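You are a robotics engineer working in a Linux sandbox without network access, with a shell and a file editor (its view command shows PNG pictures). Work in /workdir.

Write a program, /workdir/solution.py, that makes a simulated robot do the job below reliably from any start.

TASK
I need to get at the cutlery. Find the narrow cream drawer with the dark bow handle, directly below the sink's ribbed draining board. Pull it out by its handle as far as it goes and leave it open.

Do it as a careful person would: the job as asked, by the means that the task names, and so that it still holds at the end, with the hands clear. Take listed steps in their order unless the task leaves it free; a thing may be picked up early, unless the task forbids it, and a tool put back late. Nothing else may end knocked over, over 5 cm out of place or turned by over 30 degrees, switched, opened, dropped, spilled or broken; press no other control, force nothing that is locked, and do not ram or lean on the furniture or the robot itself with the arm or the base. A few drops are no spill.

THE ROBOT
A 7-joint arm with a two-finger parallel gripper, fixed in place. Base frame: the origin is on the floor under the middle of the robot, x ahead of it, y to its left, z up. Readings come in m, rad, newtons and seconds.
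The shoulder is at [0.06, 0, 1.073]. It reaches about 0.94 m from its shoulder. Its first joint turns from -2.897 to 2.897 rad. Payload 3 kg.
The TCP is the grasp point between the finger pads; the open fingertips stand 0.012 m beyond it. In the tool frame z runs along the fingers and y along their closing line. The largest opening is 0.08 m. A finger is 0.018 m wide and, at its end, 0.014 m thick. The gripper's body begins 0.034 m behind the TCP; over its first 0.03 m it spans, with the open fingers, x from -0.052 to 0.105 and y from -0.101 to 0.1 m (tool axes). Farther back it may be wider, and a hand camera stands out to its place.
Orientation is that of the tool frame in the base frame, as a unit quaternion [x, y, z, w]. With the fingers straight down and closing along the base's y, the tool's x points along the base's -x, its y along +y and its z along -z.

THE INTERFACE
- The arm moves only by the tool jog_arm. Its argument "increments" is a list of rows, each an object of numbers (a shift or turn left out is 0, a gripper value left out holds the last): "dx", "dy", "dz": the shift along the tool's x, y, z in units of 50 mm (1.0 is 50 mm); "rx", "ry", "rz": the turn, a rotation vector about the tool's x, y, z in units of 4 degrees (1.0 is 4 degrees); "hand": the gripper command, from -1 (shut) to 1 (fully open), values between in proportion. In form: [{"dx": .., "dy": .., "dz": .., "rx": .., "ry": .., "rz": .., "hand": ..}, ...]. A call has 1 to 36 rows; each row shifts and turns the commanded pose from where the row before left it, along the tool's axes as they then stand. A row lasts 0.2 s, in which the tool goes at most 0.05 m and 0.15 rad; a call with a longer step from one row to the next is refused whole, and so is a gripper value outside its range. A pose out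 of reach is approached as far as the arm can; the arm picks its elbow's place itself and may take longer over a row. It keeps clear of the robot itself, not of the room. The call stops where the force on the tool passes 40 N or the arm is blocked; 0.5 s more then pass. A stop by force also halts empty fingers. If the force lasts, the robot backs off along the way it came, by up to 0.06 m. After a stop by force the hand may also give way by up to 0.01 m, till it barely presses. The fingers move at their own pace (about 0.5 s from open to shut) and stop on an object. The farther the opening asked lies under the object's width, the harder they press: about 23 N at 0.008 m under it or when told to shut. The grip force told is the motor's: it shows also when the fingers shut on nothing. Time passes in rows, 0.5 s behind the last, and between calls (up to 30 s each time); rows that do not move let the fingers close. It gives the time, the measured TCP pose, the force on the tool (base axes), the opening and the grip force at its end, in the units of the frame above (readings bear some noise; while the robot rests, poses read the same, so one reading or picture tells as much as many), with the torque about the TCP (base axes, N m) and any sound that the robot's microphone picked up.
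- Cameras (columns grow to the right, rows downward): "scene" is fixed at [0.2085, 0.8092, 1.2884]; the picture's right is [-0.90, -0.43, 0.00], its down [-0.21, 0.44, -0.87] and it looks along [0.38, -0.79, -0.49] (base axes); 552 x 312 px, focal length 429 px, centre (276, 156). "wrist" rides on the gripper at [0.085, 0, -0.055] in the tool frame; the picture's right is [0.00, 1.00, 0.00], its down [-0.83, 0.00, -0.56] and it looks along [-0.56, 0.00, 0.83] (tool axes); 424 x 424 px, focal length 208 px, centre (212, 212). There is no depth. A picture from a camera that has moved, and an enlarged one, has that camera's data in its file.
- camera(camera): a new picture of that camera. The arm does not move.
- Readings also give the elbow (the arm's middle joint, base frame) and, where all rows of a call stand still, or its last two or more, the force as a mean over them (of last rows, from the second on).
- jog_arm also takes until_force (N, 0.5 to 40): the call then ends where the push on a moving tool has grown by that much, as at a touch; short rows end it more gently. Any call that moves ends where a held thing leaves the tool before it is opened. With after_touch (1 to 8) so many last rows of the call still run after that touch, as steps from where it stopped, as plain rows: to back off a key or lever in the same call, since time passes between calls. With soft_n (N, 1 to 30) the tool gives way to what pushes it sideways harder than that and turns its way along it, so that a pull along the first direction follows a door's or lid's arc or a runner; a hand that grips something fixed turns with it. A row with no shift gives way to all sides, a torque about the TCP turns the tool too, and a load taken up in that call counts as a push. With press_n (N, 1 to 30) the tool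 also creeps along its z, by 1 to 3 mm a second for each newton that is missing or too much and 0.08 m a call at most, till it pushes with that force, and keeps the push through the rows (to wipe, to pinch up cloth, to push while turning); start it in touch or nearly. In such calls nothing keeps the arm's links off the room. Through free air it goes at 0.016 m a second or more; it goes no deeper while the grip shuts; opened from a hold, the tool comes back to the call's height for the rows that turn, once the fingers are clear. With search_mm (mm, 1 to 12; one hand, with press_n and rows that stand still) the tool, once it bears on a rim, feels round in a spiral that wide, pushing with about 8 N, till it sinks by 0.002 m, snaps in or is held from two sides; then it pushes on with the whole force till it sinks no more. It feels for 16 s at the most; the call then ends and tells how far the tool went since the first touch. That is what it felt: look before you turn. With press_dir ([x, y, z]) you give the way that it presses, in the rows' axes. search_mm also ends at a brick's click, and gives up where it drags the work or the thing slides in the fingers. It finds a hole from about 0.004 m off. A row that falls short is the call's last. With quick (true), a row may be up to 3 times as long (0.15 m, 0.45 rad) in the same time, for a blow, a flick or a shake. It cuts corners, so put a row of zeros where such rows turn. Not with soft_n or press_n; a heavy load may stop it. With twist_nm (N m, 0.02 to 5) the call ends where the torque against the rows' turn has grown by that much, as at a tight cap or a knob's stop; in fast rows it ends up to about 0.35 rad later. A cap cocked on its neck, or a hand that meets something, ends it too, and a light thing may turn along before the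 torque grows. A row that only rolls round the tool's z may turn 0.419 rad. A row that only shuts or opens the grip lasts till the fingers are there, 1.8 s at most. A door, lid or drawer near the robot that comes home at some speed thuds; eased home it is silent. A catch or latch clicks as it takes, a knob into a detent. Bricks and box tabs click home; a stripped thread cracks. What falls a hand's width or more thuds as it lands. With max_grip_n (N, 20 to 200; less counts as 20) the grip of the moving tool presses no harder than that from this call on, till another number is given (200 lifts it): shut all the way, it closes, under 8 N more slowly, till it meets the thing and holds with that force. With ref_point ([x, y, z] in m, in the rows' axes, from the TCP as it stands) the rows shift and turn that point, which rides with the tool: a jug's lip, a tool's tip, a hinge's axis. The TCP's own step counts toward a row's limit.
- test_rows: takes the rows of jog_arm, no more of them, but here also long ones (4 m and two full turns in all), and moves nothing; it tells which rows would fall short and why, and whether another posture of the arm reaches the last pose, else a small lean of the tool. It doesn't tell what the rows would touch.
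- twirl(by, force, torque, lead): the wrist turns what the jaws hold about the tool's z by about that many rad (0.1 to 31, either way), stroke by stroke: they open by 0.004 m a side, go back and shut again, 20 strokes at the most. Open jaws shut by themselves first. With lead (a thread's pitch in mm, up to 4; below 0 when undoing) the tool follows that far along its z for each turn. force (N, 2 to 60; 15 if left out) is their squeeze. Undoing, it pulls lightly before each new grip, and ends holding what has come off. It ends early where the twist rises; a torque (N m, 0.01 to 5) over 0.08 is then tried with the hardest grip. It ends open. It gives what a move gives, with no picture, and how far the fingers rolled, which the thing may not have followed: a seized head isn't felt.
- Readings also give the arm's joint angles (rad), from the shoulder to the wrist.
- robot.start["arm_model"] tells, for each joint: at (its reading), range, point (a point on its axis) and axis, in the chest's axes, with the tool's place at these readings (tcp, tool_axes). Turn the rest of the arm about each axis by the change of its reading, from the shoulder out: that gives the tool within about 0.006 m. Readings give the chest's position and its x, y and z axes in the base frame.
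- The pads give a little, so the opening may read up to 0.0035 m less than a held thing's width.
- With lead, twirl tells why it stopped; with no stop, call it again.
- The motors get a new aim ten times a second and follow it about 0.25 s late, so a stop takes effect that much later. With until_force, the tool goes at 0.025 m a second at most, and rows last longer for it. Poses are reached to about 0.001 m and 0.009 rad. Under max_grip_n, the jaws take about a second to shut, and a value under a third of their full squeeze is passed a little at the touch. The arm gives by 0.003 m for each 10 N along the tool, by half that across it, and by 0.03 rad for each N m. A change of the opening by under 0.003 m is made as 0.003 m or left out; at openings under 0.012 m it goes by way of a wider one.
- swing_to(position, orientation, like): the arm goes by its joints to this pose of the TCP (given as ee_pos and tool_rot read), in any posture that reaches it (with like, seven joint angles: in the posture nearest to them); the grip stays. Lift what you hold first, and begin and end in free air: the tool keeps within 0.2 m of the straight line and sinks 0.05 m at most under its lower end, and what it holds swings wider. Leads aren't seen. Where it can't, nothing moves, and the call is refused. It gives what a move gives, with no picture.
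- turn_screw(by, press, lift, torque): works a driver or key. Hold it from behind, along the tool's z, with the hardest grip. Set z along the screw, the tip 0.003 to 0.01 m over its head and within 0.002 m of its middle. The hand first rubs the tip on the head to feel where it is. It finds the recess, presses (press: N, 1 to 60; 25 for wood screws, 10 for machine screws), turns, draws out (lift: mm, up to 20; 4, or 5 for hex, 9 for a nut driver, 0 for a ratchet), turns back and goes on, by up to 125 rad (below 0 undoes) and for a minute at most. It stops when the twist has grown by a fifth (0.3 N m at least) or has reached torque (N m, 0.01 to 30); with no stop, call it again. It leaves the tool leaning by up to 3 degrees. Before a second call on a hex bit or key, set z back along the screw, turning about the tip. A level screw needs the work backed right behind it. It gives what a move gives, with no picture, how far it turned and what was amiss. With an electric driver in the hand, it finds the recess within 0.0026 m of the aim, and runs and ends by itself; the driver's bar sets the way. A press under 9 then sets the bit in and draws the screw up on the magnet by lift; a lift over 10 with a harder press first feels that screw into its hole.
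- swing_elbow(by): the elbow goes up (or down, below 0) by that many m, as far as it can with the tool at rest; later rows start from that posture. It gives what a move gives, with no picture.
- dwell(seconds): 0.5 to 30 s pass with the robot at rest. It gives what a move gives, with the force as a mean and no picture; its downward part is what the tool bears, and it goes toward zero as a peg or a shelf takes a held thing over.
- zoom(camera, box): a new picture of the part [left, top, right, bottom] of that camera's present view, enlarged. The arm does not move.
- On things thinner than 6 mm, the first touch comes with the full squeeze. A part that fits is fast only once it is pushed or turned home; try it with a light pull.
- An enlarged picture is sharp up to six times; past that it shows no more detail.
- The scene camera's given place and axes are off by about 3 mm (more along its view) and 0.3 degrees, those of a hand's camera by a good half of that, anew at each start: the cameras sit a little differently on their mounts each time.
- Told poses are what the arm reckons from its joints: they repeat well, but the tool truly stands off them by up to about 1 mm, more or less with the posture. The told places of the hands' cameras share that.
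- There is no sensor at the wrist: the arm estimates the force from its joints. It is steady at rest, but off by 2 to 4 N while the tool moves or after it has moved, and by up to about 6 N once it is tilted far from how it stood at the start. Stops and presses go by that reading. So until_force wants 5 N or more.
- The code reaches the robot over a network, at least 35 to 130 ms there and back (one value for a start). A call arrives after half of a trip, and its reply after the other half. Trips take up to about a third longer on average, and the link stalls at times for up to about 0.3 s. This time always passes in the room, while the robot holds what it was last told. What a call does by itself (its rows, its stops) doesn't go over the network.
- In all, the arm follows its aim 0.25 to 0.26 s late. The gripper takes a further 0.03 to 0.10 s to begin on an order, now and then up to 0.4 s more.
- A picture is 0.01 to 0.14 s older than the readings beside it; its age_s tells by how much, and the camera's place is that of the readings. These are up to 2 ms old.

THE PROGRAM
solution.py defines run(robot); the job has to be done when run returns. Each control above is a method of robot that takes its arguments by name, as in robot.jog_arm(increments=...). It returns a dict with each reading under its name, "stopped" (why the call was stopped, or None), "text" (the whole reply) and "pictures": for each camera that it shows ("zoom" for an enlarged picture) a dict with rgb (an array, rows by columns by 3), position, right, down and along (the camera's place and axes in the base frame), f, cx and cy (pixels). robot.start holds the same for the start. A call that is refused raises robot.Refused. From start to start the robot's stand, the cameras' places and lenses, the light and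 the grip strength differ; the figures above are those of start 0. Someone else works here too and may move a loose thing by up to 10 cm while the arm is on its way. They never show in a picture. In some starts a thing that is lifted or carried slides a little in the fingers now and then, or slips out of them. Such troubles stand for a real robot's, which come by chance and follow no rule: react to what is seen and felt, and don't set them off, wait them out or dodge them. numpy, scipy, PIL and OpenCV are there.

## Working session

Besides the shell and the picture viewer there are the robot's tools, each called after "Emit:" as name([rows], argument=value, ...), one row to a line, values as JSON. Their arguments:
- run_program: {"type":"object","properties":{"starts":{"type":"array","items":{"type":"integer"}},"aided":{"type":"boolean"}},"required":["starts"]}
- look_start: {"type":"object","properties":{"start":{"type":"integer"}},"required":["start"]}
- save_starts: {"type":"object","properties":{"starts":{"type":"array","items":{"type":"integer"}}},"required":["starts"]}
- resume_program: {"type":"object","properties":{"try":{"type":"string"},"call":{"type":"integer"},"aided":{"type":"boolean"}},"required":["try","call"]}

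Start 0 reads:
time: 0.0
ee_pos: [0.4831, -0.008, 0.8803]
tool_rot: [-0.001, 1.0, 0.0, 0.0]
contact_force: [0.0, 0.0, 0.0]
moment: [0.0, 0.0, 0.0]
grip_width: 0.0799
gripper_force: 0.0
joint angles: [-0.014, 0.003, -0.005, 2.655, 0.0, 0.483, -0.021]
elbow: [0.143, -0.0021, 1.3891]
chest position: [0.0001, 0.0001, 1.0729]
chest axes: [[1.0, 0.0004, 0.0], [-0.0004, 1.0, 0.0], [0.0, 0.0, 1.0]]
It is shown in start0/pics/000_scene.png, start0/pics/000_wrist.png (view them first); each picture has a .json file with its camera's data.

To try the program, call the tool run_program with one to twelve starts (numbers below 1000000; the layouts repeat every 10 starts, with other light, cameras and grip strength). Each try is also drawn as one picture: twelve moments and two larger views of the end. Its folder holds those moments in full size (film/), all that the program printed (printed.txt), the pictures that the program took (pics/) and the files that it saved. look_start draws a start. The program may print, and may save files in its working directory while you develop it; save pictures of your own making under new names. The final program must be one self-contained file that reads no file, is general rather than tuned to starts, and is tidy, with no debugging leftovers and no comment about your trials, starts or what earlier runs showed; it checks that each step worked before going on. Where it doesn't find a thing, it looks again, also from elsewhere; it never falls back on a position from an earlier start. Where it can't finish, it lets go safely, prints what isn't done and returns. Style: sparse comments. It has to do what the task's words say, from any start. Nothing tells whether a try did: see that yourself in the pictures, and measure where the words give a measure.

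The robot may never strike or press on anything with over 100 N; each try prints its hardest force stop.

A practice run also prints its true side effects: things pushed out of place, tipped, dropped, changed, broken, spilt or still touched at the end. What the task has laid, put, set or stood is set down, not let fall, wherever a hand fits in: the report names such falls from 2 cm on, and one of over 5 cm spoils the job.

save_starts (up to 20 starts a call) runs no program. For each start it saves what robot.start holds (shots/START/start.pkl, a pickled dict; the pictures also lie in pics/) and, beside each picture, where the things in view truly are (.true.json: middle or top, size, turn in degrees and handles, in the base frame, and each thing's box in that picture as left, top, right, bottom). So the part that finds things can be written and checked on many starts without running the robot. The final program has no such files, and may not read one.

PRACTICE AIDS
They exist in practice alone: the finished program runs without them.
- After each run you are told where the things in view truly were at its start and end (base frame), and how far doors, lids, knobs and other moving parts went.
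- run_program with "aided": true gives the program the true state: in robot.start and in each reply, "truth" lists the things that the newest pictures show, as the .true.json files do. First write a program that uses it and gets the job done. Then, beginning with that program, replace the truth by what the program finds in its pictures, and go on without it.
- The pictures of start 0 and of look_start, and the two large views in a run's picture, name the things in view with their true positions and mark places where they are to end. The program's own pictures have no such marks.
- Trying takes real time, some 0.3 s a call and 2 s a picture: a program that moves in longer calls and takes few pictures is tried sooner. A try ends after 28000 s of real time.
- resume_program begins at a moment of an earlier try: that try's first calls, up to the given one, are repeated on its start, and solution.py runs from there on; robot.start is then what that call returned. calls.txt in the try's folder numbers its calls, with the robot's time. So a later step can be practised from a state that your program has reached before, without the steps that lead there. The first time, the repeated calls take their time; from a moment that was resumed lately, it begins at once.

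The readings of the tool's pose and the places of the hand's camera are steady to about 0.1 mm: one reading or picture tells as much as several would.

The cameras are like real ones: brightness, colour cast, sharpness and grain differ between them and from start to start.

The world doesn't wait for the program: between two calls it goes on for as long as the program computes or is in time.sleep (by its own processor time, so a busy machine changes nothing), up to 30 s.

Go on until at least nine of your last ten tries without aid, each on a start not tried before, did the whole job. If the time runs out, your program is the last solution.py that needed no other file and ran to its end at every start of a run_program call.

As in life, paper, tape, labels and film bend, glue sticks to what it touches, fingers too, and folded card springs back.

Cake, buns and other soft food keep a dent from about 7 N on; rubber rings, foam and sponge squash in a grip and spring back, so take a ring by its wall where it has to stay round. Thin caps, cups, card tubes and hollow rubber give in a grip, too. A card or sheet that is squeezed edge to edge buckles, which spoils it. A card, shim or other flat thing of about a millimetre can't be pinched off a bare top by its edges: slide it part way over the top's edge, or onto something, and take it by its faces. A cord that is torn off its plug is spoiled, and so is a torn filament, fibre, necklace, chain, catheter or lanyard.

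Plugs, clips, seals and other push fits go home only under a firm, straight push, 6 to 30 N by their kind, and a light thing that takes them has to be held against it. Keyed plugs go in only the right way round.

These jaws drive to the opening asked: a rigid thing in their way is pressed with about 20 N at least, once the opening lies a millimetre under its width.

```bash
cd /workdir; ls -laR . | head -50; cat start0/pics/*.json
```

```text
.:
total 16
drwxr-xr-x  4 agent agent 4096 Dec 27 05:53 .
drwxr-xr-x 22 root  root  4096 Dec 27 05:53 ..
drwxr-xr-x  2 agent agent 4096 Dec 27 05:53 pics
drwxr-xr-x  3 agent agent 4096 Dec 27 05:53 start0

./pics:
total 8
drwxr-xr-x 2 agent agent 4096 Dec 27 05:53 .
drwxr-xr-x 4 agent agent 4096 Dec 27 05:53 ..

./start0:
total 12
drwxr-xr-x 3 agent agent 4096 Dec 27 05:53 .
drwxr-xr-x 4 agent agent 4096 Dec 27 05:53 ..
drwxr-xr-x 2 agent agent 4096 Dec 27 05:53 pics

./start0/pics:
total 472
drwxr-xr-x 2 agent agent   4096 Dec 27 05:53 .
drwxr-xr-x 3 agent agent   4096 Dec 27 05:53 ..
-rw-r--r-- 1 agent agent    197 Jan  1  1970 000_scene.json
-rw-r--r-- 1 agent agent 220440 Jan  1  1970 000_scene.png
-rw-r--r-- 1 agent agent    196 Jan  1  1970 000_wrist.json
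-rw-r--r-- 1 agent agent 242144 Jan  1  1970 000_wrist.png
{"position": [0.2085, 0.8092, 1.2884], "right": [-0.9029, -0.4299, 0.0], "down": [-0.2102, 0.4415, -0.8723], "along": [0.375, -0.7876, -0.489], "f": 428.6, "cx": 276.0, "cy": 156.0, "age_s": 0.106}{"position": [0.3976, -0.0082, 0.9345], "right": [-0.0032, 1.0, 0.0002], "down": [0.8268, 0.0025, 0.5625], "along": [0.5625, 0.0019, -0.8268], "f": 208.5, "cx": 212.0, "cy": 212.0, "age_s": 0.023}
```

View /workdir/start0/pics/000_scene.png

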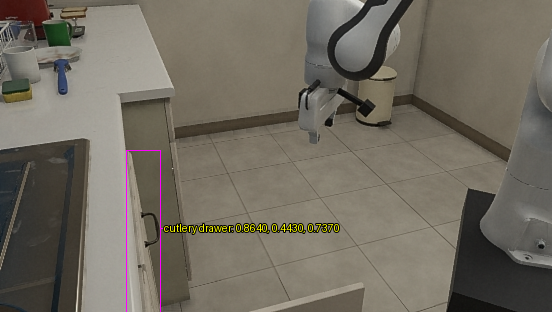

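View /workdir/start0/pics/000_wrist.png

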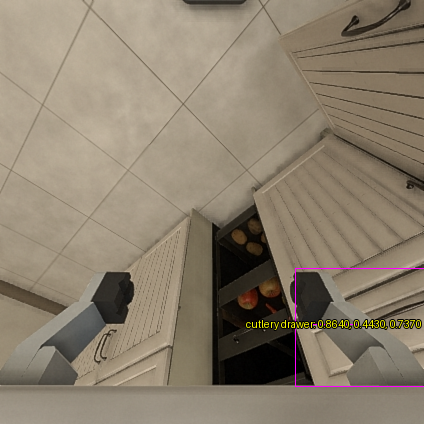

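Emit:
save_starts(starts=[0,1,2,3,4,5,6,7,8,9,10,11,12,13,14,15,16,17,18,19])

```text
shots/0: start.pkl, pics/000_scene.true.json, pics/000_wrist.true.json
shots/1: start.pkl, pics/000_scene.true.json, pics/000_wrist.true.json
shots/2: start.pkl, pics/000_scene.true.json, pics/000_wrist.true.json
shots/3: start.pkl, pics/000_scene.true.json, pics/000_wrist.true.json
shots/4: start.pkl, pics/000_scene.true.json, pics/000_wrist.true.json
shots/5: start.pkl, pics/000_scene.true.json, pics/000_wrist.true.json
shots/6: start.pkl, pics/000_scene.true.json, pics/000_wrist.true.json
shots/7: start.pkl, pics/000_scene.true.json, pics/000_wrist.true.json
shots/8: start.pkl, pics/000_scene.true.json, pics/000_wrist.true.json
shots/9: start.pkl, pics/000_scene.true.json, pics/000_wrist.true.json
shots/10: start.pkl, pics/000_scene.true.json, pics/000_wrist.true.json
shots/11: start.pkl, pics/000_scene.true.json, pics/000_wrist.true.json
shots/12: start.pkl, pics/000_scene.true.json, pics/000_wrist.true.json
shots/13: start.pkl, pics/000_scene.true.json, pics/000_wrist.true.json
shots/14: start.pkl, pics/000_scene.true.json, pics/000_wrist.true.json
shots/15: start.pkl, pics/000_scene.true.json, pics/000_wrist.true.json
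shots/16: start.pkl, pics/000_scene.true.json, pics/000_wrist.true.json
shots/17: start.pkl, pics/000_scene.true.json, pics/000_wrist.true.json
shots/18: start.pkl, pics/000_scene.true.json, pics/000_wrist.true.json
shots/19: start.pkl, pics/000_scene.true.json, pics/000_wrist.true.json
```

Emit:
look_start(start=1)

```text
time: 0.0
ee_pos: [0.5415, 0.0533, 0.8979]
tool_rot: [-0.001, 1.0, 0.0, 0.0]
contact_force: [0.0, 0.0, 0.0]
moment: [0.0, 0.0, 0.0]
grip_width: 0.0799
gripper_force: 0.0
joint angles: [0.093, 0.103, 0.016, 2.45, -0.003, 0.586, 0.112]
elbow: [0.174, 0.0119, 1.3789]
chest position: [0.0001, 0.0, 1.0731]
chest axes: [[1.0, 0.0004, 0.0], [-0.0004, 1.0, 0.0], [0.0, 0.0, 1.0]]
pictures: runs/002_start1/pics/000_scene.png, runs/002_start1/pics/000_wrist.png
```

```bash
cd /workdir; cat shots/0/pics/*.true.json; echo; python -c "
import pickle
d=pickle.load(open('shots/0/start.pkl','rb'))
for k,v in d.items():
    if k=='pictures':
        for c,p in v.items(): print(c,{a:(b if a!='rgb' else b.shape) for a,b in p.items()})
    else: print(k,repr(v))
"; for i in $(seq 0 19); do echo $i; cat shots/$i/pics/000_scene.true.json; echo; done; python -V; nproc; pip list 2>/dev/null
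```

```text
{"time_s": 0.0, "things": [{"name": "cutlery drawer", "centre": [0.864, 0.443, 0.737], "handles": [[0.714, 0.298, 0.749]], "moves": "slides", "axis": [-0.71, -0.71, 0.0], "now": 0.0, "shut_open": [0.0, 0.38], "box": [126, 150, 160, 312]}]}{"time_s": 0.0, "things": [{"name": "cutlery drawer", "centre": [0.864, 0.443, 0.737], "handles": [[0.714, 0.298, 0.749]], "moves": "slides", "axis": [-0.71, -0.71, 0.0], "now": 0.0, "shut_open": [0.0, 0.38], "box": [295, 268, 424, 386]}]}
stopped None
text 'time: 0.0\nee_pos: [0.4831, -0.008, 0.8803]\ntool_rot: [-0.001, 1.0, 0.0, 0.0]\ncontact_force: [0.0, 0.0, 0.0]\nmoment: [0.0, 0.0, 0.0]\ngrip_width: 0.0799\ngripper_force: 0.0\njoint angles: [-0.014, 0.003, -0.005, 2.655, 0.0, 0.483, -0.021]\nelbow: [0.143, -0.0021, 1.3891]\nchest position: [0.0001, 0.0001, 1.0729]\nchest axes: [[1.0, 0.0004, 0.0], [-0.0004, 1.0, 0.0], [0.0, 0.0, 1.0]]'
time 0.0
ee_pos [0.4831, -0.008, 0.8803]
tool_rot [-0.001, 1.0, 0.0, 0.0]
contact_force [0.0, 0.0, 0.0]
moment [0.0, 0.0, 0.0]
grip_width 0.0799
gripper_force 0.0
joint angles [-0.014, 0.003, -0.005, 2.655, 0.0, 0.483, -0.021]
elbow [0.143, -0.0021, 1.3891]
chest position [0.0001, 0.0001, 1.0729]
chest axes [[1.0, 0.0004, 0.0], [-0.0004, 1.0, 0.0], [0.0, 0.0, 1.0]]
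scene {'position': array([0.2085, 0.8092, 1.2884]), 'right': array([-0.9029, -0.4299,  0.    ]), 'down': array([-0.2102,  0.4415, -0.8723]), 'along': array([ 0.375 , -0.7876, -0.489 ]), 'f': 428.6, 'cx': 276.0, 'cy': 156.0, 'age_s': 0.106, 'rgb': (312, 552, 3)}
wrist {'position': array([ 0.3976, -0.0082,  0.9345]), 'right': array([-3.2e-03,  1.0e+00,  2.0e-04]), 'down': array([0.8268, 0.0025, 0.5625]), 'along': array([ 0.5625,  0.0019, -0.8268]), 'f': 208.5, 'cx': 212.0, 'cy': 212.0, 'age_s': 0.023, 'rgb': (424, 424, 3)}
arm_model {'at': [-0.01379, 0.00297, -0.00541, 2.65447, 0.00052, 0.48415, -0.02042], 'range': [[-2.86234, 2.86234], [-1.72788, 1.72788], [-2.86234, 2.86234], [0.10472, 3.03687], [-2.86234, 2.86234], [-0.57596, 3.12414], [-3.64774, 2.07694]], 'point': [[0.06, 0.0, 0.0], [0.06, 0.0, 0.0], [0.0609, 0.0, 0.316], [0.1434, -0.0016, 0.3158], [0.3951, -0.0065, 0.0143], [0.3951, -0.0065, 0.0143], [0.4831, -0.0082, -0.0927]], 'axis': [[0.0, 0.0, 1.0], [0.0138, 0.9999, 0.0], [0.0029, 0.0, 1.0], [0.0192, 0.9998, 0.0], [0.4655, -0.009, -0.885], [0.0197, 0.9998, 0.0002], [0.0, 0.0002, -1.0]], 'slides': [False, False, False, False, False, False, False], 'tcp': [0.4831, -0.0081, -0.1927], 'tool_axes': [[-1.0, -0.0008, 0.0], [-0.0008, 1.0, 0.0002], [0.0, 0.0002, -1.0]]}
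0
{"time_s": 0.0, "things": [{"name": "cutlery drawer", "centre": [0.864, 0.443, 0.737], "handles": [[0.714, 0.298, 0.749]], "moves": "slides", "axis": [-0.71, -0.71, 0.0], "now": 0.0, "shut_open": [0.0, 0.38], "box": [126, 150, 160, 312]}]}
1
{"time_s": 0.0, "things": [{"name": "cutlery drawer", "centre": [0.935, 0.513, 0.737], "handles": [[0.784, 0.368, 0.749]], "moves": "slides", "axis": [-0.71, -0.71, 0.0], "now": 0.0, "shut_open": [0.0, 0.38], "box": [89, 114, 178, 291]}]}
2
{"time_s": 0.0, "things": [{"name": "cutlery drawer", "centre": [0.864, 0.513, 0.737], "handles": [[0.714, 0.368, 0.749]], "moves": "slides", "axis": [-0.71, -0.71, 0.0], "now": 0.0, "shut_open": [0.0, 0.38], "box": [331, 107, 500, 243]}]}
3
{"time_s": 0.0, "things": [{"name": "cutlery drawer", "centre": [0.864, 0.443, 0.737], "handles": [[0.714, 0.298, 0.749]], "moves": "slides", "axis": [-0.71, -0.71, 0.0], "now": 0.0, "shut_open": [0.0, 0.38], "box": [348, 120, 510, 274]}]}
4
{"time_s": 0.0, "things": [{"name": "cutlery drawer", "centre": [0.935, 0.513, 0.737], "handles": [[0.784, 0.368, 0.749]], "moves": "slides", "axis": [-0.71, -0.71, 0.0], "now": 0.0, "shut_open": [0.0, 0.38], "box": [369, 183, 425, 312]}]}
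5
{"time_s": 0.0, "things": [{"name": "cutlery drawer", "centre": [0.864, 0.513, 0.737], "handles": [[0.714, 0.368, 0.749]], "moves": "slides", "axis": [-0.71, -0.71, 0.0], "now": 0.0, "shut_open": [0.0, 0.38], "box": [385, 157, 427, 306]}]}
6
{"time_s": 0.0, "things": [{"name": "cutlery drawer", "centre": [0.864, 0.443, 0.737], "handles": [[0.714, 0.298, 0.749]], "moves": "slides", "axis": [-0.71, -0.71, 0.0], "now": 0.0, "shut_open": [0.0, 0.38], "box": [344, 121, 498, 259]}]}
7
{"time_s": 0.0, "things": [{"name": "cutlery drawer", "centre": [0.935, 0.513, 0.737], "handles": [[0.784, 0.368, 0.749]], "moves": "slides", "axis": [-0.71, -0.71, 0.0], "now": 0.0, "shut_open": [0.0, 0.38], "box": [369, 103, 483, 291]}]}
8
{"time_s": 0.0, "things": [{"name": "cutlery drawer", "centre": [0.864, 0.513, 0.737], "handles": [[0.714, 0.368, 0.749]], "moves": "slides", "axis": [-0.71, -0.71, 0.0], "now": 0.0, "shut_open": [0.0, 0.38], "box": [321, 194, 440, 312]}]}
9
{"time_s": 0.0, "things": [{"name": "cutlery drawer", "centre": [0.935, 0.513, 0.737], "handles": [[0.784, 0.368, 0.749]], "moves": "slides", "axis": [-0.71, -0.71, 0.0], "now": 0.0, "shut_open": [0.0, 0.38], "box": [343, 96, 504, 251]}]}
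10
{"time_s": 0.0, "things": [{"name": "cutlery drawer", "centre": [0.864, 0.442, 0.737], "handles": [[0.714, 0.297, 0.749]], "moves": "slides", "axis": [-0.71, -0.71, 0.0], "now": 0.0, "shut_open": [0.0, 0.38], "box": [346, 108, 505, 268]}, {"name": "tip-out tray", "centre": [0.322, 0.747, 0.753], "handles": [[0.291, 0.72, 0.749]], "moves": "turns", "axis": [0.71, -0.71, 0.0], "pivot": [0.315, 0.739, 0.687], "now": -0.0, "shut_open": [0.0, 40.0], "box": [203, 13, 355, 155]}]}
11
{"time_s": 0.0, "things": [{"name": "cutlery drawer", "centre": [0.935, 0.513, 0.737], "handles": [[0.785, 0.368, 0.749]], "moves": "slides", "axis": [-0.71, -0.71, 0.0], "now": 0.0, "shut_open": [0.0, 0.38], "box": [104, 139, 156, 312]}]}
12
{"time_s": 0.0, "things": [{"name": "cutlery drawer", "centre": [0.864, 0.513, 0.737], "handles": [[0.714, 0.368, 0.749]], "moves": "slides", "axis": [-0.71, -0.71, 0.0], "now": 0.0, "shut_open": [0.0, 0.38], "box": [310, 194, 421, 312]}, {"name": "tip-out tray", "centre": [0.322, 0.817, 0.753], "handles": [[0.291, 0.791, 0.749]], "moves": "turns", "axis": [0.71, -0.71, 0.0], "pivot": [0.315, 0.81, 0.687], "now": -0.0, "shut_open": [0.0, 40.0], "box": [423, 52, 552, 192]}]}
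13
{"time_s": 0.0, "things": [{"name": "cutlery drawer", "centre": [0.864, 0.443, 0.737], "handles": [[0.714, 0.298, 0.749]], "moves": "slides", "axis": [-0.71, -0.71, 0.0], "now": 0.0, "shut_open": [0.0, 0.38], "box": [124, 155, 170, 279]}]}
14
{"time_s": 0.0, "things": [{"name": "cutlery drawer", "centre": [0.935, 0.513, 0.737], "handles": [[0.785, 0.368, 0.749]], "moves": "slides", "axis": [-0.71, -0.71, 0.0], "now": 0.0, "shut_open": [0.0, 0.38], "box": [357, 152, 420, 296]}, {"name": "tip-out tray", "centre": [0.392, 0.817, 0.753], "handles": [[0.362, 0.791, 0.749]], "moves": "turns", "axis": [0.71, -0.71, 0.0], "pivot": [0.385, 0.81, 0.687], "now": -0.0, "shut_open": [0.0, 40.0], "box": [304, 30, 366, 184]}]}
15
{"time_s": 0.0, "things": [{"name": "cutlery drawer", "centre": [0.864, 0.513, 0.737], "handles": [[0.714, 0.368, 0.749]], "moves": "slides", "axis": [-0.71, -0.71, 0.0], "now": 0.0, "shut_open": [0.0, 0.38], "box": [115, 146, 155, 312]}]}
16
{"time_s": 0.0, "things": [{"name": "cutlery drawer", "centre": [0.864, 0.442, 0.737], "handles": [[0.714, 0.297, 0.749]], "moves": "slides", "axis": [-0.71, -0.71, 0.0], "now": 0.0, "shut_open": [0.0, 0.38], "box": [362, 243, 390, 270]}]}
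17
{"time_s": 0.0, "things": [{"name": "cutlery drawer", "centre": [0.935, 0.513, 0.737], "handles": [[0.785, 0.368, 0.749]], "moves": "slides", "axis": [-0.71, -0.71, 0.0], "now": 0.0, "shut_open": [0.0, 0.38], "box": [377, 120, 492, 263]}]}
18
{"time_s": 0.0, "things": [{"name": "cutlery drawer", "centre": [0.864, 0.513, 0.737], "handles": [[0.714, 0.368, 0.749]], "moves": "slides", "axis": [-0.71, -0.71, 0.0], "now": 0.0, "shut_open": [0.0, 0.38], "box": [376, 127, 476, 304]}]}
19
{"time_s": 0.0, "things": [{"name": "cutlery drawer", "centre": [0.935, 0.513, 0.737], "handles": [[0.784, 0.368, 0.749]], "moves": "slides", "axis": [-0.71, -0.71, 0.0], "now": 0.0, "shut_open": [0.0, 0.38], "box": [99, 137, 159, 312]}]}
Python 3.13.15
2
```

```bash
cd /workdir; python -c "
from PIL import Image
import numpy as np
for cam,cols in (('scene',3),('wrist',4)):
    ims=[Image.open(f'shots/{i}/pics/000_{cam}.png') for i in range(12)]
    w,h=ims[0].size
    M=Image.new('RGB',(w*cols,h*((12+cols-1)//cols)))
    for i,im in enumerate(ims): M.paste(im,(w*(i%cols),h*(i//cols)))
    M.save(f'm_{cam}.png')
"
```

```text
(no output)
```

View /workdir/m_scene.png

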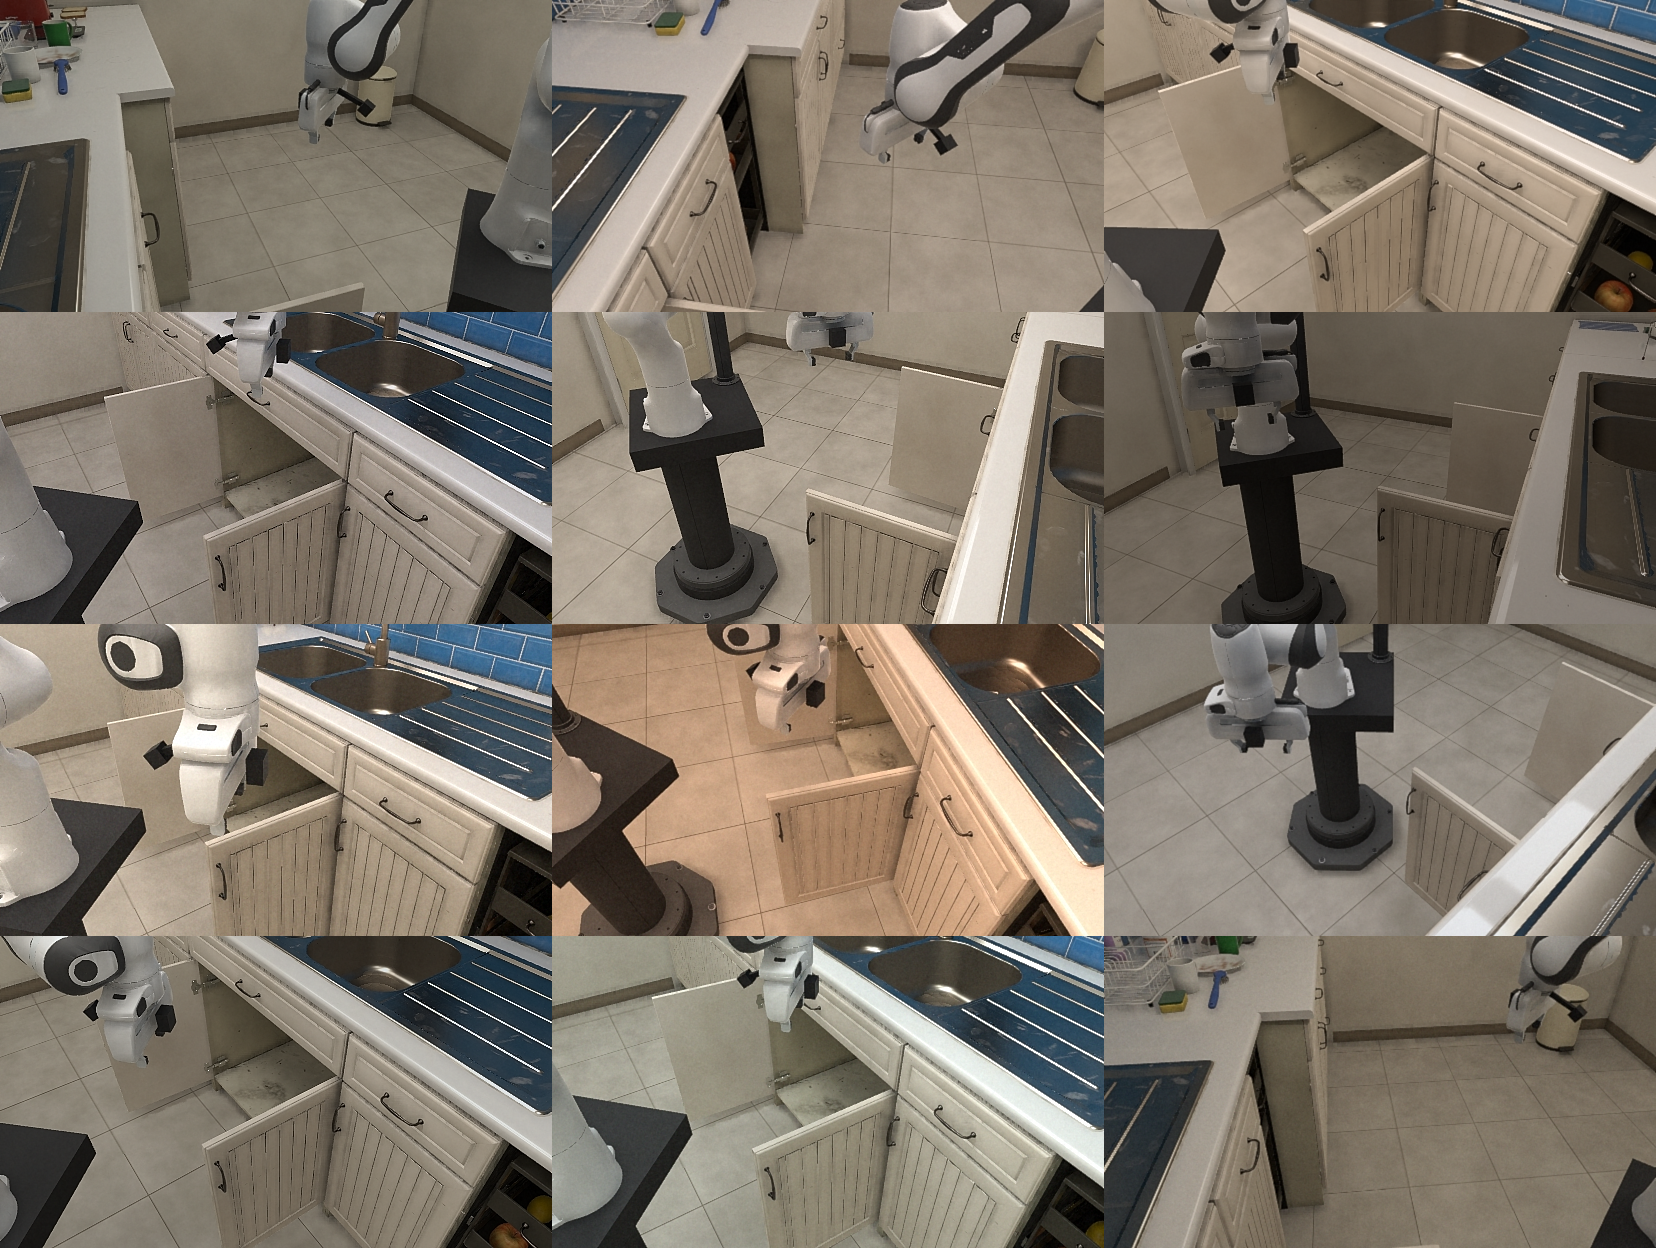

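View /workdir/m_wrist.png

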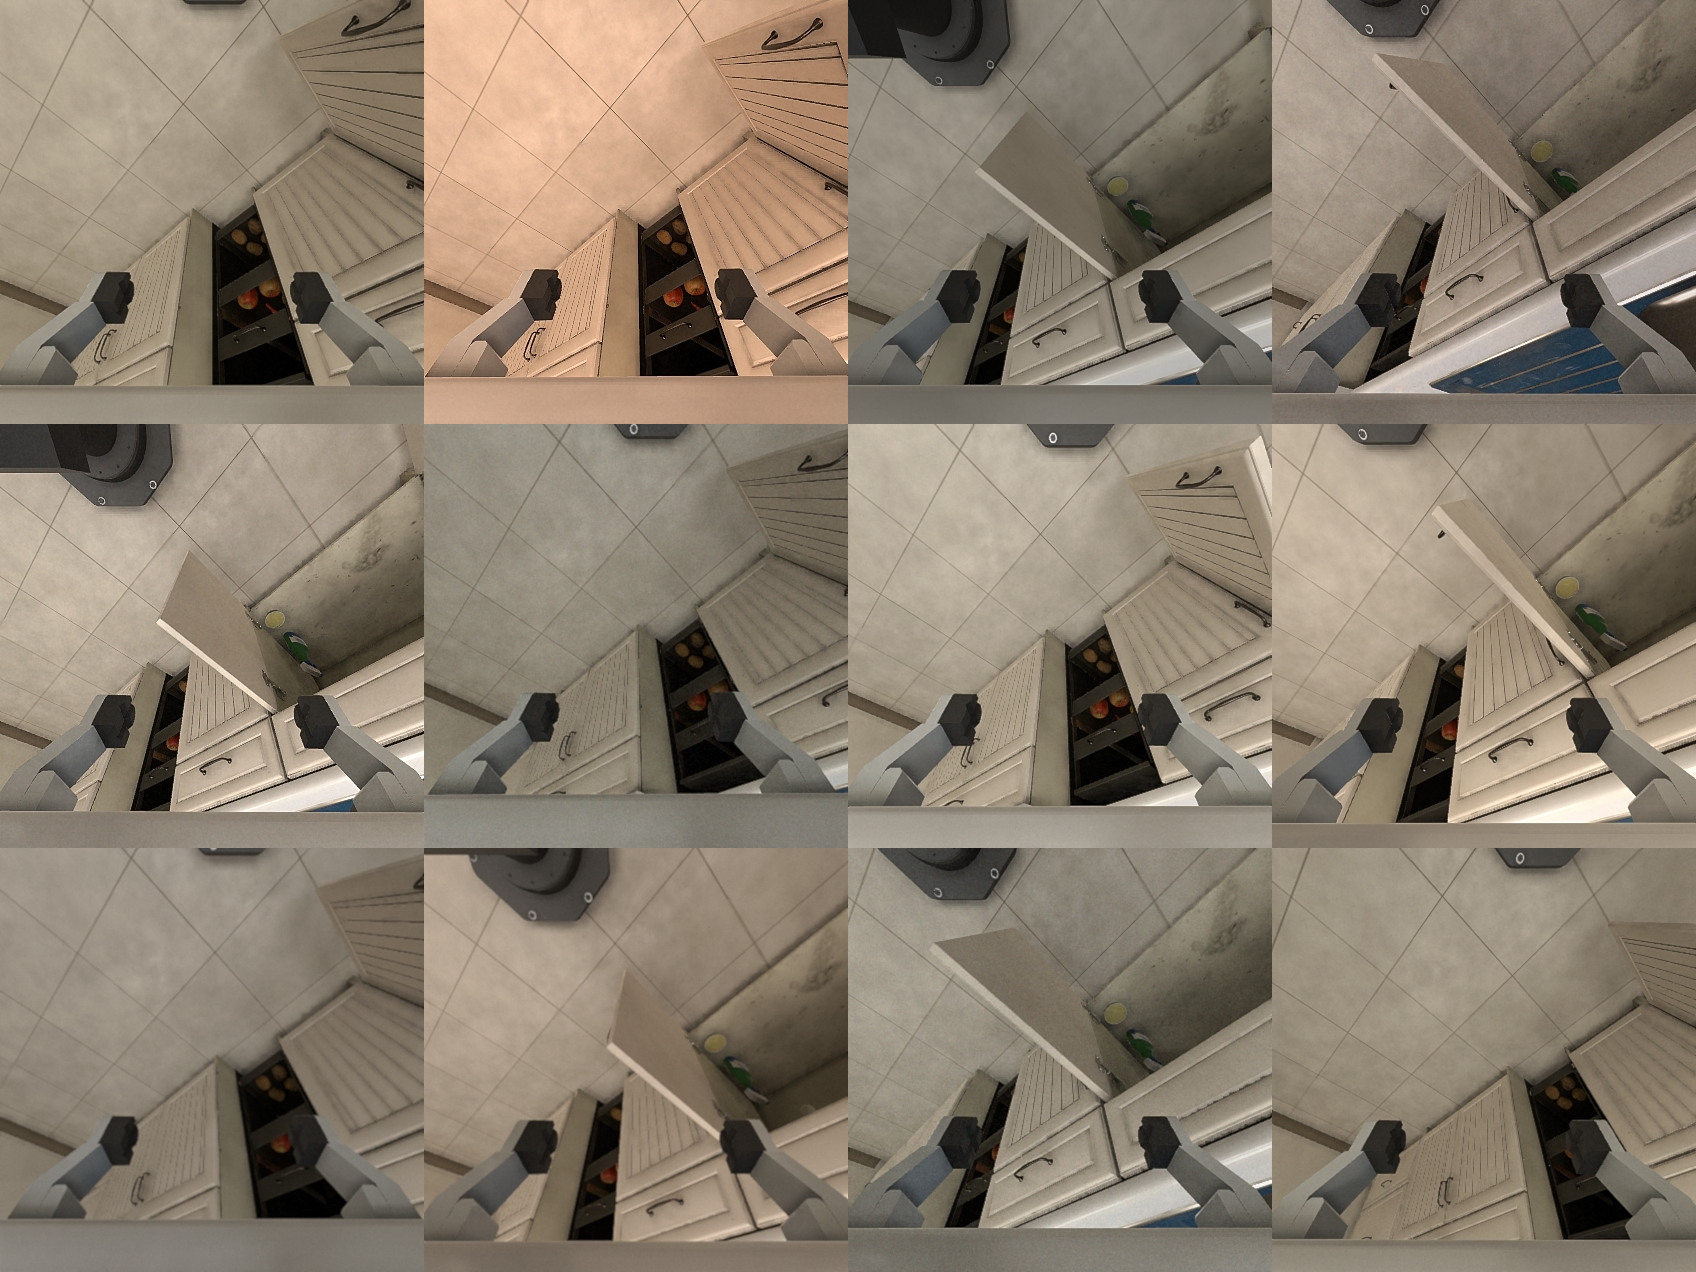

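```bash
cd /workdir; mkdir -p dev; cat > dev/kin.py <<'E'
import pickle, numpy as np
from scipy.spatial.transform import Rotation as Ro
from scipy.optimize import least_squares
d=pickle.load(open('/workdir/shots/0/start.pkl','rb'))
M=d['arm_model']; at=np.array(M['at']); rng=np.array(M['range']); P=np.array(M['point']); A=np.array(M['axis']); A/=np.linalg.norm(A,axis=1)[:,None]
C=np.array(d['chest position'])
def fk(q):
    R=np.eye(3); t=np.zeros(3); pts=[]
    for i in range(7):
        pts.append(R@P[i]+t+C)
        Ri=Ro.from_rotvec(A[i]*(q[i]-at[i])).as_matrix()
        t=R@(P[i]-Ri@P[i])+t; R=R@Ri
    return R@np.array(M['tcp'])+t+C, R@np.array(M['tool_axes']).T, np.array(pts)
def ik(p,R,q0,w=0.0):
    def f(q):
        a,b,_=fk(q); return np.r_[a-p,0.3*Ro.from_matrix(b@R.T).as_rotvec(),w*(q-q0)]
    s=least_squares(f,np.clip(q0,rng[:,0]+1e-3,rng[:,1]-1e-3),bounds=(rng[:,0],rng[:,1]))
    return s.x,np.linalg.norm(s.fun[:6])
if __name__=='__main__':
    np.set_printoptions(precision=2,suppress=True,linewidth=150)
    r=np.random.default_rng(0)
    n=np.array([-1,-1,0])/2**.5
    for tilt in (0,15):
      for s in (1,-1):
        z=-n*np.cos(np.radians(tilt))+np.array([0,0,-1])*np.sin(np.radians(tilt))
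        x=s*np.cross([0,0,1],-n); y=np.cross(z,x); R=np.c_[x,y,z]
        print('tilt',tilt,'camera', 'left' if s>0 else 'right')
        for out in (0,0.2,0.44):
            p=np.array([0.714,0.298,0.749])+out*n
            sols=[]
            for k in range(25):
                q,e=ik(p,R,r.uniform(rng[:,0],rng[:,1]))
                if e<1e-4: sols.append((np.minimum(q-rng[:,0],rng[:,1]-q).min(),q))
            sols.sort(key=lambda a:-a[0])
            for m,q in sols[:4]: print('  ',out,round(m,2),q,fk(q)[2][3],fk(q)[2][4])
E
python dev/kin.py; python - <<'E'
import pickle
for i in range(20):
    d=pickle.load(open(f'/workdir/shots/{i}/start.pkl','rb'))
    w=d['pictures']['wrist']; s=d['pictures']['scene']
    print(i,d['ee_pos'],d['tool_rot'],d['chest position'],w['f'],s['f'],s['position'])
E
```

```text
tilt 0 camera left
   0 0.23 [-0.55  1.5   0.96  1.65  2.07  0.66 -1.95] [ 0.37 -0.11  1.05] [0.59 0.13 0.83]
   0 0.2 [ 0.35  1.02 -0.03  1.77  2.66  1.27 -1.39] [0.36 0.1  1.17] [0.56 0.16 0.84]
   0 0.18 [ 0.38  1.02 -0.06  1.77  2.68  1.28 -1.37] [0.35 0.11 1.17] [0.56 0.16 0.84]
   0 0.08 [-1.79 -1.64  2.14  1.78 -2.78  1.33 -0.55] [0.19 0.29 1.01] [0.51 0.2  0.8 ]
   0.2 0.7 [-0.49  0.94  0.42  2.28  2.16  1.3  -1.78] [ 0.34 -0.11  1.2 ] [ 0.44 -0.    0.84]
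   0.2 0.6 [-0.26  0.87  0.23  2.3   2.26  1.44 -1.69] [ 0.35 -0.06  1.22] [0.43 0.   0.84]
   0.2 0.58 [-0.2   0.86  0.18  2.3   2.29  1.47 -1.67] [ 0.35 -0.04  1.22] [0.43 0.   0.84]
   0.2 0.41 [ 0.18  0.85 -0.12  2.33  2.46  1.65 -1.52] [0.35 0.04 1.22] [0.42 0.01 0.84]
   0.44 0.48 [-0.93  0.84  0.18  2.56  1.58  1.43 -1.82] [ 0.24 -0.22  1.22] [ 0.27 -0.18  0.83]
   0.44 0.48 [-0.93  0.84  0.18  2.56  1.58  1.44 -1.82] [ 0.25 -0.22  1.22] [ 0.27 -0.18  0.83]
   0.44 0.48 [-1.01  0.85  0.24  2.56  1.56  1.38 -1.82] [ 0.23 -0.24  1.22] [ 0.27 -0.18  0.83]
   0.44 0.47 [-1.24  0.91  0.41  2.56  1.47  1.21 -1.81] [ 0.19 -0.27  1.21] [ 0.27 -0.17  0.83]
tilt 0 camera right
   0 0.2 [ 0.34  1.02 -0.03  1.77  2.66  1.27  1.75] [0.36 0.1  1.17] [0.56 0.16 0.84]
   0 0.1 [-0.63  1.63  1.08  1.64  1.99  0.55  1.12] [ 0.36 -0.13  1.02] [0.59 0.12 0.83]
   0 0.02 [ 2.48 -1.7  -2.    1.63  1.94  0.48  1.08] [ 0.35 -0.13  1.  ] [0.6  0.12 0.83]
   0 0.01 [ 0.65  1.07 -0.34  1.79  2.85  1.36  1.94] [0.33 0.17 1.16] [0.55 0.17 0.83]
   0.2 0.71 [-0.66  1.02  0.56  2.26  2.08  1.18  1.3 ] [ 0.33 -0.15  1.18] [ 0.44 -0.01  0.83]
   0.2 0.67 [-0.43  0.91  0.37  2.28  2.19  1.34  1.39] [ 0.34 -0.1   1.21] [ 0.44 -0.    0.84]
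   0.2 0.59 [-0.23  0.87  0.21  2.3   2.27  1.45  1.46] [ 0.35 -0.05  1.22] [0.43 0.   0.84]
   0.2 0.52 [-0.06  0.84  0.07  2.31  2.35  1.54  1.53] [ 0.35 -0.01  1.22] [0.43 0.01 0.84]
   0.44 0.47 [-1.33  0.95  0.47  2.57  1.43  1.14  1.34] [ 0.17 -0.28  1.2 ] [ 0.27 -0.17  0.83]
   0.44 0.46 [-1.59  1.08  0.63  2.58  1.29  0.92  1.38] [ 0.1  -0.31  1.16] [ 0.27 -0.17  0.84]
   0.44 0.19 [ 0.63  1.36 -0.72  2.67  2.66  2.57  1.88] [0.35 0.14 1.08] [ 0.24 -0.14  0.83]
   0.44 0.12 [-2.47 -1.4   2.43  2.68  2.75  2.59  1.95] [0.35 0.16 1.07] [ 0.23 -0.14  0.83]
tilt 15 camera left
   0 0.48 [-0.31  1.19  0.74  1.66  2.38  0.56 -1.82] [ 0.38 -0.04  1.13] [0.6  0.16 0.88]
   0 0.45 [-0.23  1.12  0.63  1.68  2.41  0.63 -1.73] [ 0.38 -0.02  1.15] [0.6  0.16 0.89]
   0 0.39 [-0.45  1.33  0.91  1.63  2.35  0.44 -1.99] [ 0.38 -0.08  1.1 ] [0.61 0.15 0.88]
   0 0.3 [-0.51  1.42  0.99  1.6   2.34  0.37 -2.1 ] [ 0.37 -0.09  1.07] [0.62 0.14 0.88]
   0.2 0.63 [-0.9   1.1   0.85  2.25  2.2   0.67 -2.  ] [ 0.3  -0.2   1.17] [0.47 0.   0.88]
   0.2 0.59 [-0.54  0.84  0.55  2.3   2.27  0.94 -1.77] [ 0.32 -0.11  1.23] [0.46 0.02 0.89]
   0.2 0.41 [ 0.19  0.7  -0.08  2.35  2.45  1.27 -1.47] [0.32 0.04 1.26] [0.44 0.04 0.89]
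   0.2 0.35 [ 0.4   0.72 -0.26  2.37  2.52  1.35 -1.38] [0.32 0.08 1.26] [0.44 0.04 0.89]
   0.44 0.38 [ 1.62 -0.91 -2.41  2.66  1.54  0.72 -1.8 ] [ 0.13 -0.28  1.22] [ 0.29 -0.15  0.89]
   0.44 0.38 [ 1.61 -0.92 -2.4   2.66  1.54  0.71 -1.8 ] [ 0.13 -0.29  1.22] [ 0.29 -0.15  0.89]
   0.44 0.38 [-1.16  0.73  0.46  2.66  1.68  1.02 -1.79] [ 0.2  -0.23  1.26] [ 0.29 -0.15  0.89]
   0.44 0.38 [-1.11  0.71  0.43  2.66  1.69  1.05 -1.79] [ 0.21 -0.22  1.26] [ 0.29 -0.15  0.89]
tilt 15 camera right
   0 0.37 [-0.47  1.36  0.93  1.62  2.35  0.42  1.12] [ 0.38 -0.08  1.09] [0.61 0.14 0.88]
   0 0.23 [ 2.63 -1.43 -2.14  1.6   2.34  0.37  1.04] [ 0.37 -0.1   1.07] [0.62 0.14 0.88]
   0 0.2 [-0.56  1.53  1.08  1.57  2.35  0.3   0.92] [ 0.37 -0.11  1.05] [0.62 0.13 0.87]
   0 0.18 [-0.57  1.55  1.1   1.57  2.35  0.28  0.89] [ 0.37 -0.11  1.04] [0.62 0.13 0.87]
   0.2 0.57 [-0.48  0.81  0.5   2.3   2.29  0.98  1.4 ] [ 0.33 -0.09  1.24] [0.46 0.02 0.89]
   0.2 0.2 [ 1.96 -1.53 -2.09  2.16  2.23  0.29  0.73] [ 0.25 -0.27  1.04] [ 0.49 -0.02  0.86]
   0.2 0.01 [-1.47 -1.72  2.2   2.41 -2.83  1.59 -3.43] [0.1  0.31 0.98] [0.38 0.08 0.83]
   0.2 0.0 [ 1.67  1.73 -0.94  2.41 -2.82  1.58 -3.43] [0.1  0.31 0.98] [0.38 0.08 0.83]
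   0.44 0.14 [-2.22  1.59  0.61  2.77 -0.67  0.08 -3.43] [-0.09 -0.28  1.  ] [ 0.21 -0.09  0.83]
   0.44 0.12 [ 0.91 -1.61 -2.55  2.75 -0.76  0.1  -3.36] [-0.1  -0.27  0.99] [ 0.2  -0.09  0.82]
   0.44 0.11 [-2.25  1.62  0.58  2.75 -0.81  0.11 -3.33] [-0.1  -0.27  0.99] [ 0.2  -0.09  0.82]
   0.44 0.1 [ 1.24 -1.63 -2.5   2.27 -2.7  -0.37 -1.25] [ 0.   -0.31  0.99] [ 0.27 -0.19  0.72]
0 [0.4831, -0.008, 0.8803] [-0.001, 1.0, 0.0, 0.0] [0.0001, 0.0001, 1.0729] 208.5 428.6 [0.2085 0.8092 1.2884]
1 [0.5415, 0.0533, 0.8979] [-0.001, 1.0, 0.0, 0.0] [0.0001, 0.0, 1.0731] 208.5 428.6 [0.1295 0.5453 1.4378]
2 [0.2607, 0.4092, 0.9499] [0.0, 1.0, 0.0, 0.0] [0.0001, -0.0001, 1.0731] 208.5 428.6 [ 0.4936 -0.3266  1.3645]
3 [0.412, 0.3541, 0.9861] [-0.001, 1.0, -0.001, 0.0] [0.0002, -0.0001, 1.0732] 208.5 428.6 [ 0.6003 -0.414   1.3422]
4 [0.2711, 0.3751, 0.9655] [0.001, 1.0, 0.0, 0.0] [-0.0, 0.0, 1.073] 208.5 428.6 [1.1644 0.0437 1.38  ]
5 [0.4822, -0.057, 0.9787] [-0.002, 1.0, 0.0, 0.0] [0.0001, -0.0, 1.0729] 208.5 428.6 [ 1.2757 -0.096   1.2657]
6 [0.4527, -0.0378, 0.966] [-0.002, 1.0, -0.001, 0.0] [-0.0001, 0.0001, 1.0732] 208.5 428.6 [ 0.6091 -0.4971  1.2931]
7 [0.4507, 0.3305, 0.9185] [-0.004, 1.0, 0.0, 0.0] [0.0001, -0.0, 1.0732] 208.5 428.6 [ 0.8238 -0.2036  1.4771]
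8 [0.4811, -0.0641, 0.8981] [0.0, 1.0, 0.0, 0.0] [-0.0, -0.0001, 1.073] 208.5 428.6 [1.1606 0.1979 1.5078]
9 [0.2989, 0.3154, 0.9141] [-0.001, 1.0, 0.0, 0.0] [-0.0001, -0.0002, 1.073] 208.5 428.6 [ 0.6359 -0.2815  1.4213]
10 [0.3674, 0.3691, 0.9312] [0.0, 1.0, 0.0, 0.0] [0.0001, -0.0, 1.0729] 208.5 428.6 [ 0.5999 -0.3725  1.3891]
11 [0.4522, -0.1761, 0.935] [0.0, 1.0, 0.0, 0.0] [-0.0001, -0.0001, 1.0732] 208.5 428.6 [0.1563 0.7201 1.3782]
12 [0.3267, 0.4311, 0.8879] [0.001, 1.0, 0.0, -0.001] [-0.0001, -0.0, 1.073] 208.5 428.6 [1.0965 0.2384 1.4739]
13 [0.5405, 0.0611, 0.9831] [0.001, 1.0, 0.0, -0.001] [-0.0001, -0.0001, 1.073] 208.5 428.6 [0.2863 0.8376 1.318 ]
14 [0.2456, 0.4953, 0.9256] [-0.001, 1.0, -0.001, 0.0] [-0.0, 0.0002, 1.073] 208.5 428.6 [ 1.0274 -0.3895  1.6556]
15 [0.4733, -0.1029, 0.9365] [-0.003, 1.0, 0.001, 0.003] [-0.0001, 0.0002, 1.073] 208.5 428.6 [0.1989 0.724  1.3797]
16 [0.4505, -0.1446, 0.9834] [-0.001, 1.0, -0.001, 0.001] [0.0, -0.0, 1.073] 208.5 428.6 [1.2271 0.1167 1.4438]
17 [0.4539, -0.1716, 0.957] [0.0, 1.0, 0.0, 0.0] [0.0001, 0.0, 1.0731] 208.5 428.6 [ 0.8639 -0.4925  1.3813]
18 [0.5107, 0.1074, 0.9594] [0.0, 1.0, 0.0, 0.0] [-0.0001, 0.0, 1.0731] 208.5 428.6 [ 0.9178 -0.3259  1.3392]
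19 [0.5275, 0.0044, 0.9237] [-0.001, 1.0, 0.0, 0.0] [-0.0001, -0.0001, 1.0729] 208.5 428.6 [0.1496 0.7099 1.3298]
```

```bash
cd /workdir; cat > dev/base.py <<'E'
import pickle
import numpy as np
from scipy.spatial.transform import Rotation as Rot
UP=np.array([0,0,1.])
class Arm:
    def __init__(s,robot):
        s.robot=robot; s.take(robot.start); s.n=0
    def take(s,r):
        s.r=r; s.p=np.array(r['ee_pos']); s.R=Rot.from_quat(r['tool_rot']).as_matrix(); return r
    def rows(s,p,R,step=0.04,turn=0.12):
        rv=Rot.from_matrix(s.R.T@R).as_rotvec()
        n=int(max(1,np.ceil(np.linalg.norm(p-s.p)/step),np.ceil(np.linalg.norm(rv)/turn)))
        out=[]
        for i in range(n):
            Ri=s.R@Rot.from_rotvec(rv*i/n).as_matrix()
            d=Ri.T@(p-s.p)/n/0.05; w=np.degrees(rv/n)/4
            out.append(dict(zip(('dx','dy','dz','rx','ry','rz'),map(float,np.r_[d,w]))))
        return out
    def go(s,p,R,**k):
        rows=s.rows(p,R,k.pop('step',0.04))
        for i in range(0,len(rows),36):
            r=s.take(s.robot.jog_arm(increments=rows[i:i+36],**k))
        print('go',np.round(p,3),'->',s.p,r['stopped'],r['joint angles'],r['contact_force'],list(r['pictures']))
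        return r
    def snap(s,name,cam='wrist'):
        r=s.robot.camera(camera=cam)
        pickle.dump(r,open(f'{name}.pkl','wb')); return r
def look_rot(az,tilt):
    a=np.array([np.cos(az),np.sin(az),0]); z=a*np.sin(tilt)-UP*np.cos(tilt); y=np.cross(UP,a)
    return np.c_[np.cross(y,z),y,z]
E
cat dev/base.py > solution.py; cat >> solution.py <<'E'
def run(robot):
    a=Arm(robot)
    a.go(np.r_[a.p[:2],1.12],a.R)
    k=0
    for az,rad,h,t in ((-10,.45,1.15,22),(15,.45,1.15,22),(40,.45,1.15,22),(65,.45,1.15,22),(30,.42,1.3,22),(20,.45,1.0,25)):
        z=np.radians(az)
        a.go(np.array([.06+rad*np.cos(z),rad*np.sin(z),h]),look_rot(z,np.radians(t)))
        r=a.snap(f'v{k}'); k+=1
    print(r['text']); print(r.keys()); print(r.get('truth'))
E
```

```text
(no output)
```

Emit:
run_program(starts=[0], aided=true)

```text
start 0: the program ran to its end; ended at 14 s after 13 calls; force stops 0; side effects: none; picture: runs/003_start0/film.png
truly, at the start (base frame, m): cutlery drawer middle [0.864, 0.443, 0.737], slid to 0.0 (shut 0.0, open 0.38)
truly, at the end (base frame, m): cutlery drawer middle [0.864, 0.443, 0.737], slid to 0.0 (shut 0.0, open 0.38)
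truly, parts that move: cutlery drawer slides from 0 (shut) to 380 (open) mm: 0 at the start, 0 to 0 on the way, 0 at the end
go [ 0.483 -0.008  1.12 ] -> [ 0.4824 -0.0079  1.1202] None [-0.014, -0.417, -0.005, 2.375, -0.002, 1.182, -0.019] [-0.3, -0.9, -1.0] []
go [ 0.503 -0.078  1.15 ] -> [ 0.5041 -0.0785  1.1506] None [-0.106, -0.545, -0.063, 2.52, -0.045, 0.785, 0.035] [-0.6, -0.2, -1.7] []
go [0.495 0.116 1.15 ] -> [0.495  0.1161 1.1484] None [0.164, -0.548, 0.091, 2.531, 0.065, 0.775, -0.049] [-0.4, -0.2, -0.2] []
go [0.405 0.289 1.15 ] -> [0.4045 0.2898 1.1496] None [0.445, -0.559, 0.232, 2.52, 0.188, 0.796, -0.136] [0.2, -1.1, -1.7] []
go [0.25  0.408 1.15 ] -> [0.2501 0.407  1.1497] None [0.726, -0.592, 0.372, 2.522, 0.305, 0.808, -0.234] [-0.1, -2.2, 0.2] []
go [0.424 0.21  1.3  ] -> [0.4245 0.2078 1.2988] None [0.363, -0.646, 0.103, 2.211, 0.101, 1.194, -0.084] [-1.7, 0.0, -1.2] []
go [0.483 0.154 1.   ] -> [0.483  0.1534 1.0001] None [0.265, -0.323, 0.101, 2.789, 0.093, 0.236, -0.065] [-0.7, 0.1, -0.5] []
taken
dict_keys(['stopped', 'text', 'taken', 'truth', 'pictures'])
[{'name': 'cutlery drawer', 'centre': [0.864, 0.443, 0.737], 'handles': [[0.714, 0.298, 0.749]], 'moves': 'slides', 'axis': [-0.71, -0.71, 0.0], 'now': 0.0, 'shut_open': [0.0, 0.38]}]
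```

```bash
cd /workdir; ls -R runs/003_start0 | head -50; cat runs/003_start0/calls.txt; cat > dev/mont.py <<'E'
import sys
from PIL import Image
out,cols,scale=sys.argv[1],int(sys.argv[2]),float(sys.argv[3])
ims=[Image.open(f).convert('RGB') for f in sys.argv[4:]]
ims=[im.resize((int(im.width*scale),int(im.height*scale)),Image.LANCZOS) for im in ims]
w=max(i.width for i in ims);h=max(i.height for i in ims)
M=Image.new('RGB',(w*cols,h*((len(ims)+cols-1)//cols)))
for i,im in enumerate(ims): M.paste(im,(w*(i%cols),h*(i//cols)))
M.save(out)
E
python dev/mont.py m.png 3 1.4 $(ls runs/003_start0/pics/*wrist.png | tail -6)
```

```text
runs/003_start0:
calls.txt
film
film.png
pics
printed.txt
solution.py
v0.pkl
v1.pkl
v2.pkl
v3.pkl
v4.pkl
v5.pkl

runs/003_start0/film:
00_0s.png
01_0s.png
02_6s.png
03_6s.png
04_6s.png
05_6s.png
06_11s.png
07_11s.png
08_11s.png
09_11s.png
10_14s.png
11_14s.png

runs/003_start0/pics:
000_scene.json
000_scene.png
000_wrist.json
000_wrist.png
003_wrist.json
003_wrist.png
006_wrist.json
006_wrist.png
008_wrist.json
008_wrist.png
010_wrist.json
010_wrist.png
013_wrist.json
013_wrist.png
015_wrist.json
015_wrist.png
1 1.8 s jog_arm
2 3.2 s jog_arm
3 3.3 s camera
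4 5.6 s jog_arm
5 5.7 s camera
6 7.3 s jog_arm
7 7.4 s camera
8 9.0 s jog_arm
9 9.1 s camera
10 11.3 s jog_arm
11 11.4 s camera
12 13.6 s jog_arm
13 13.7 s camera
```

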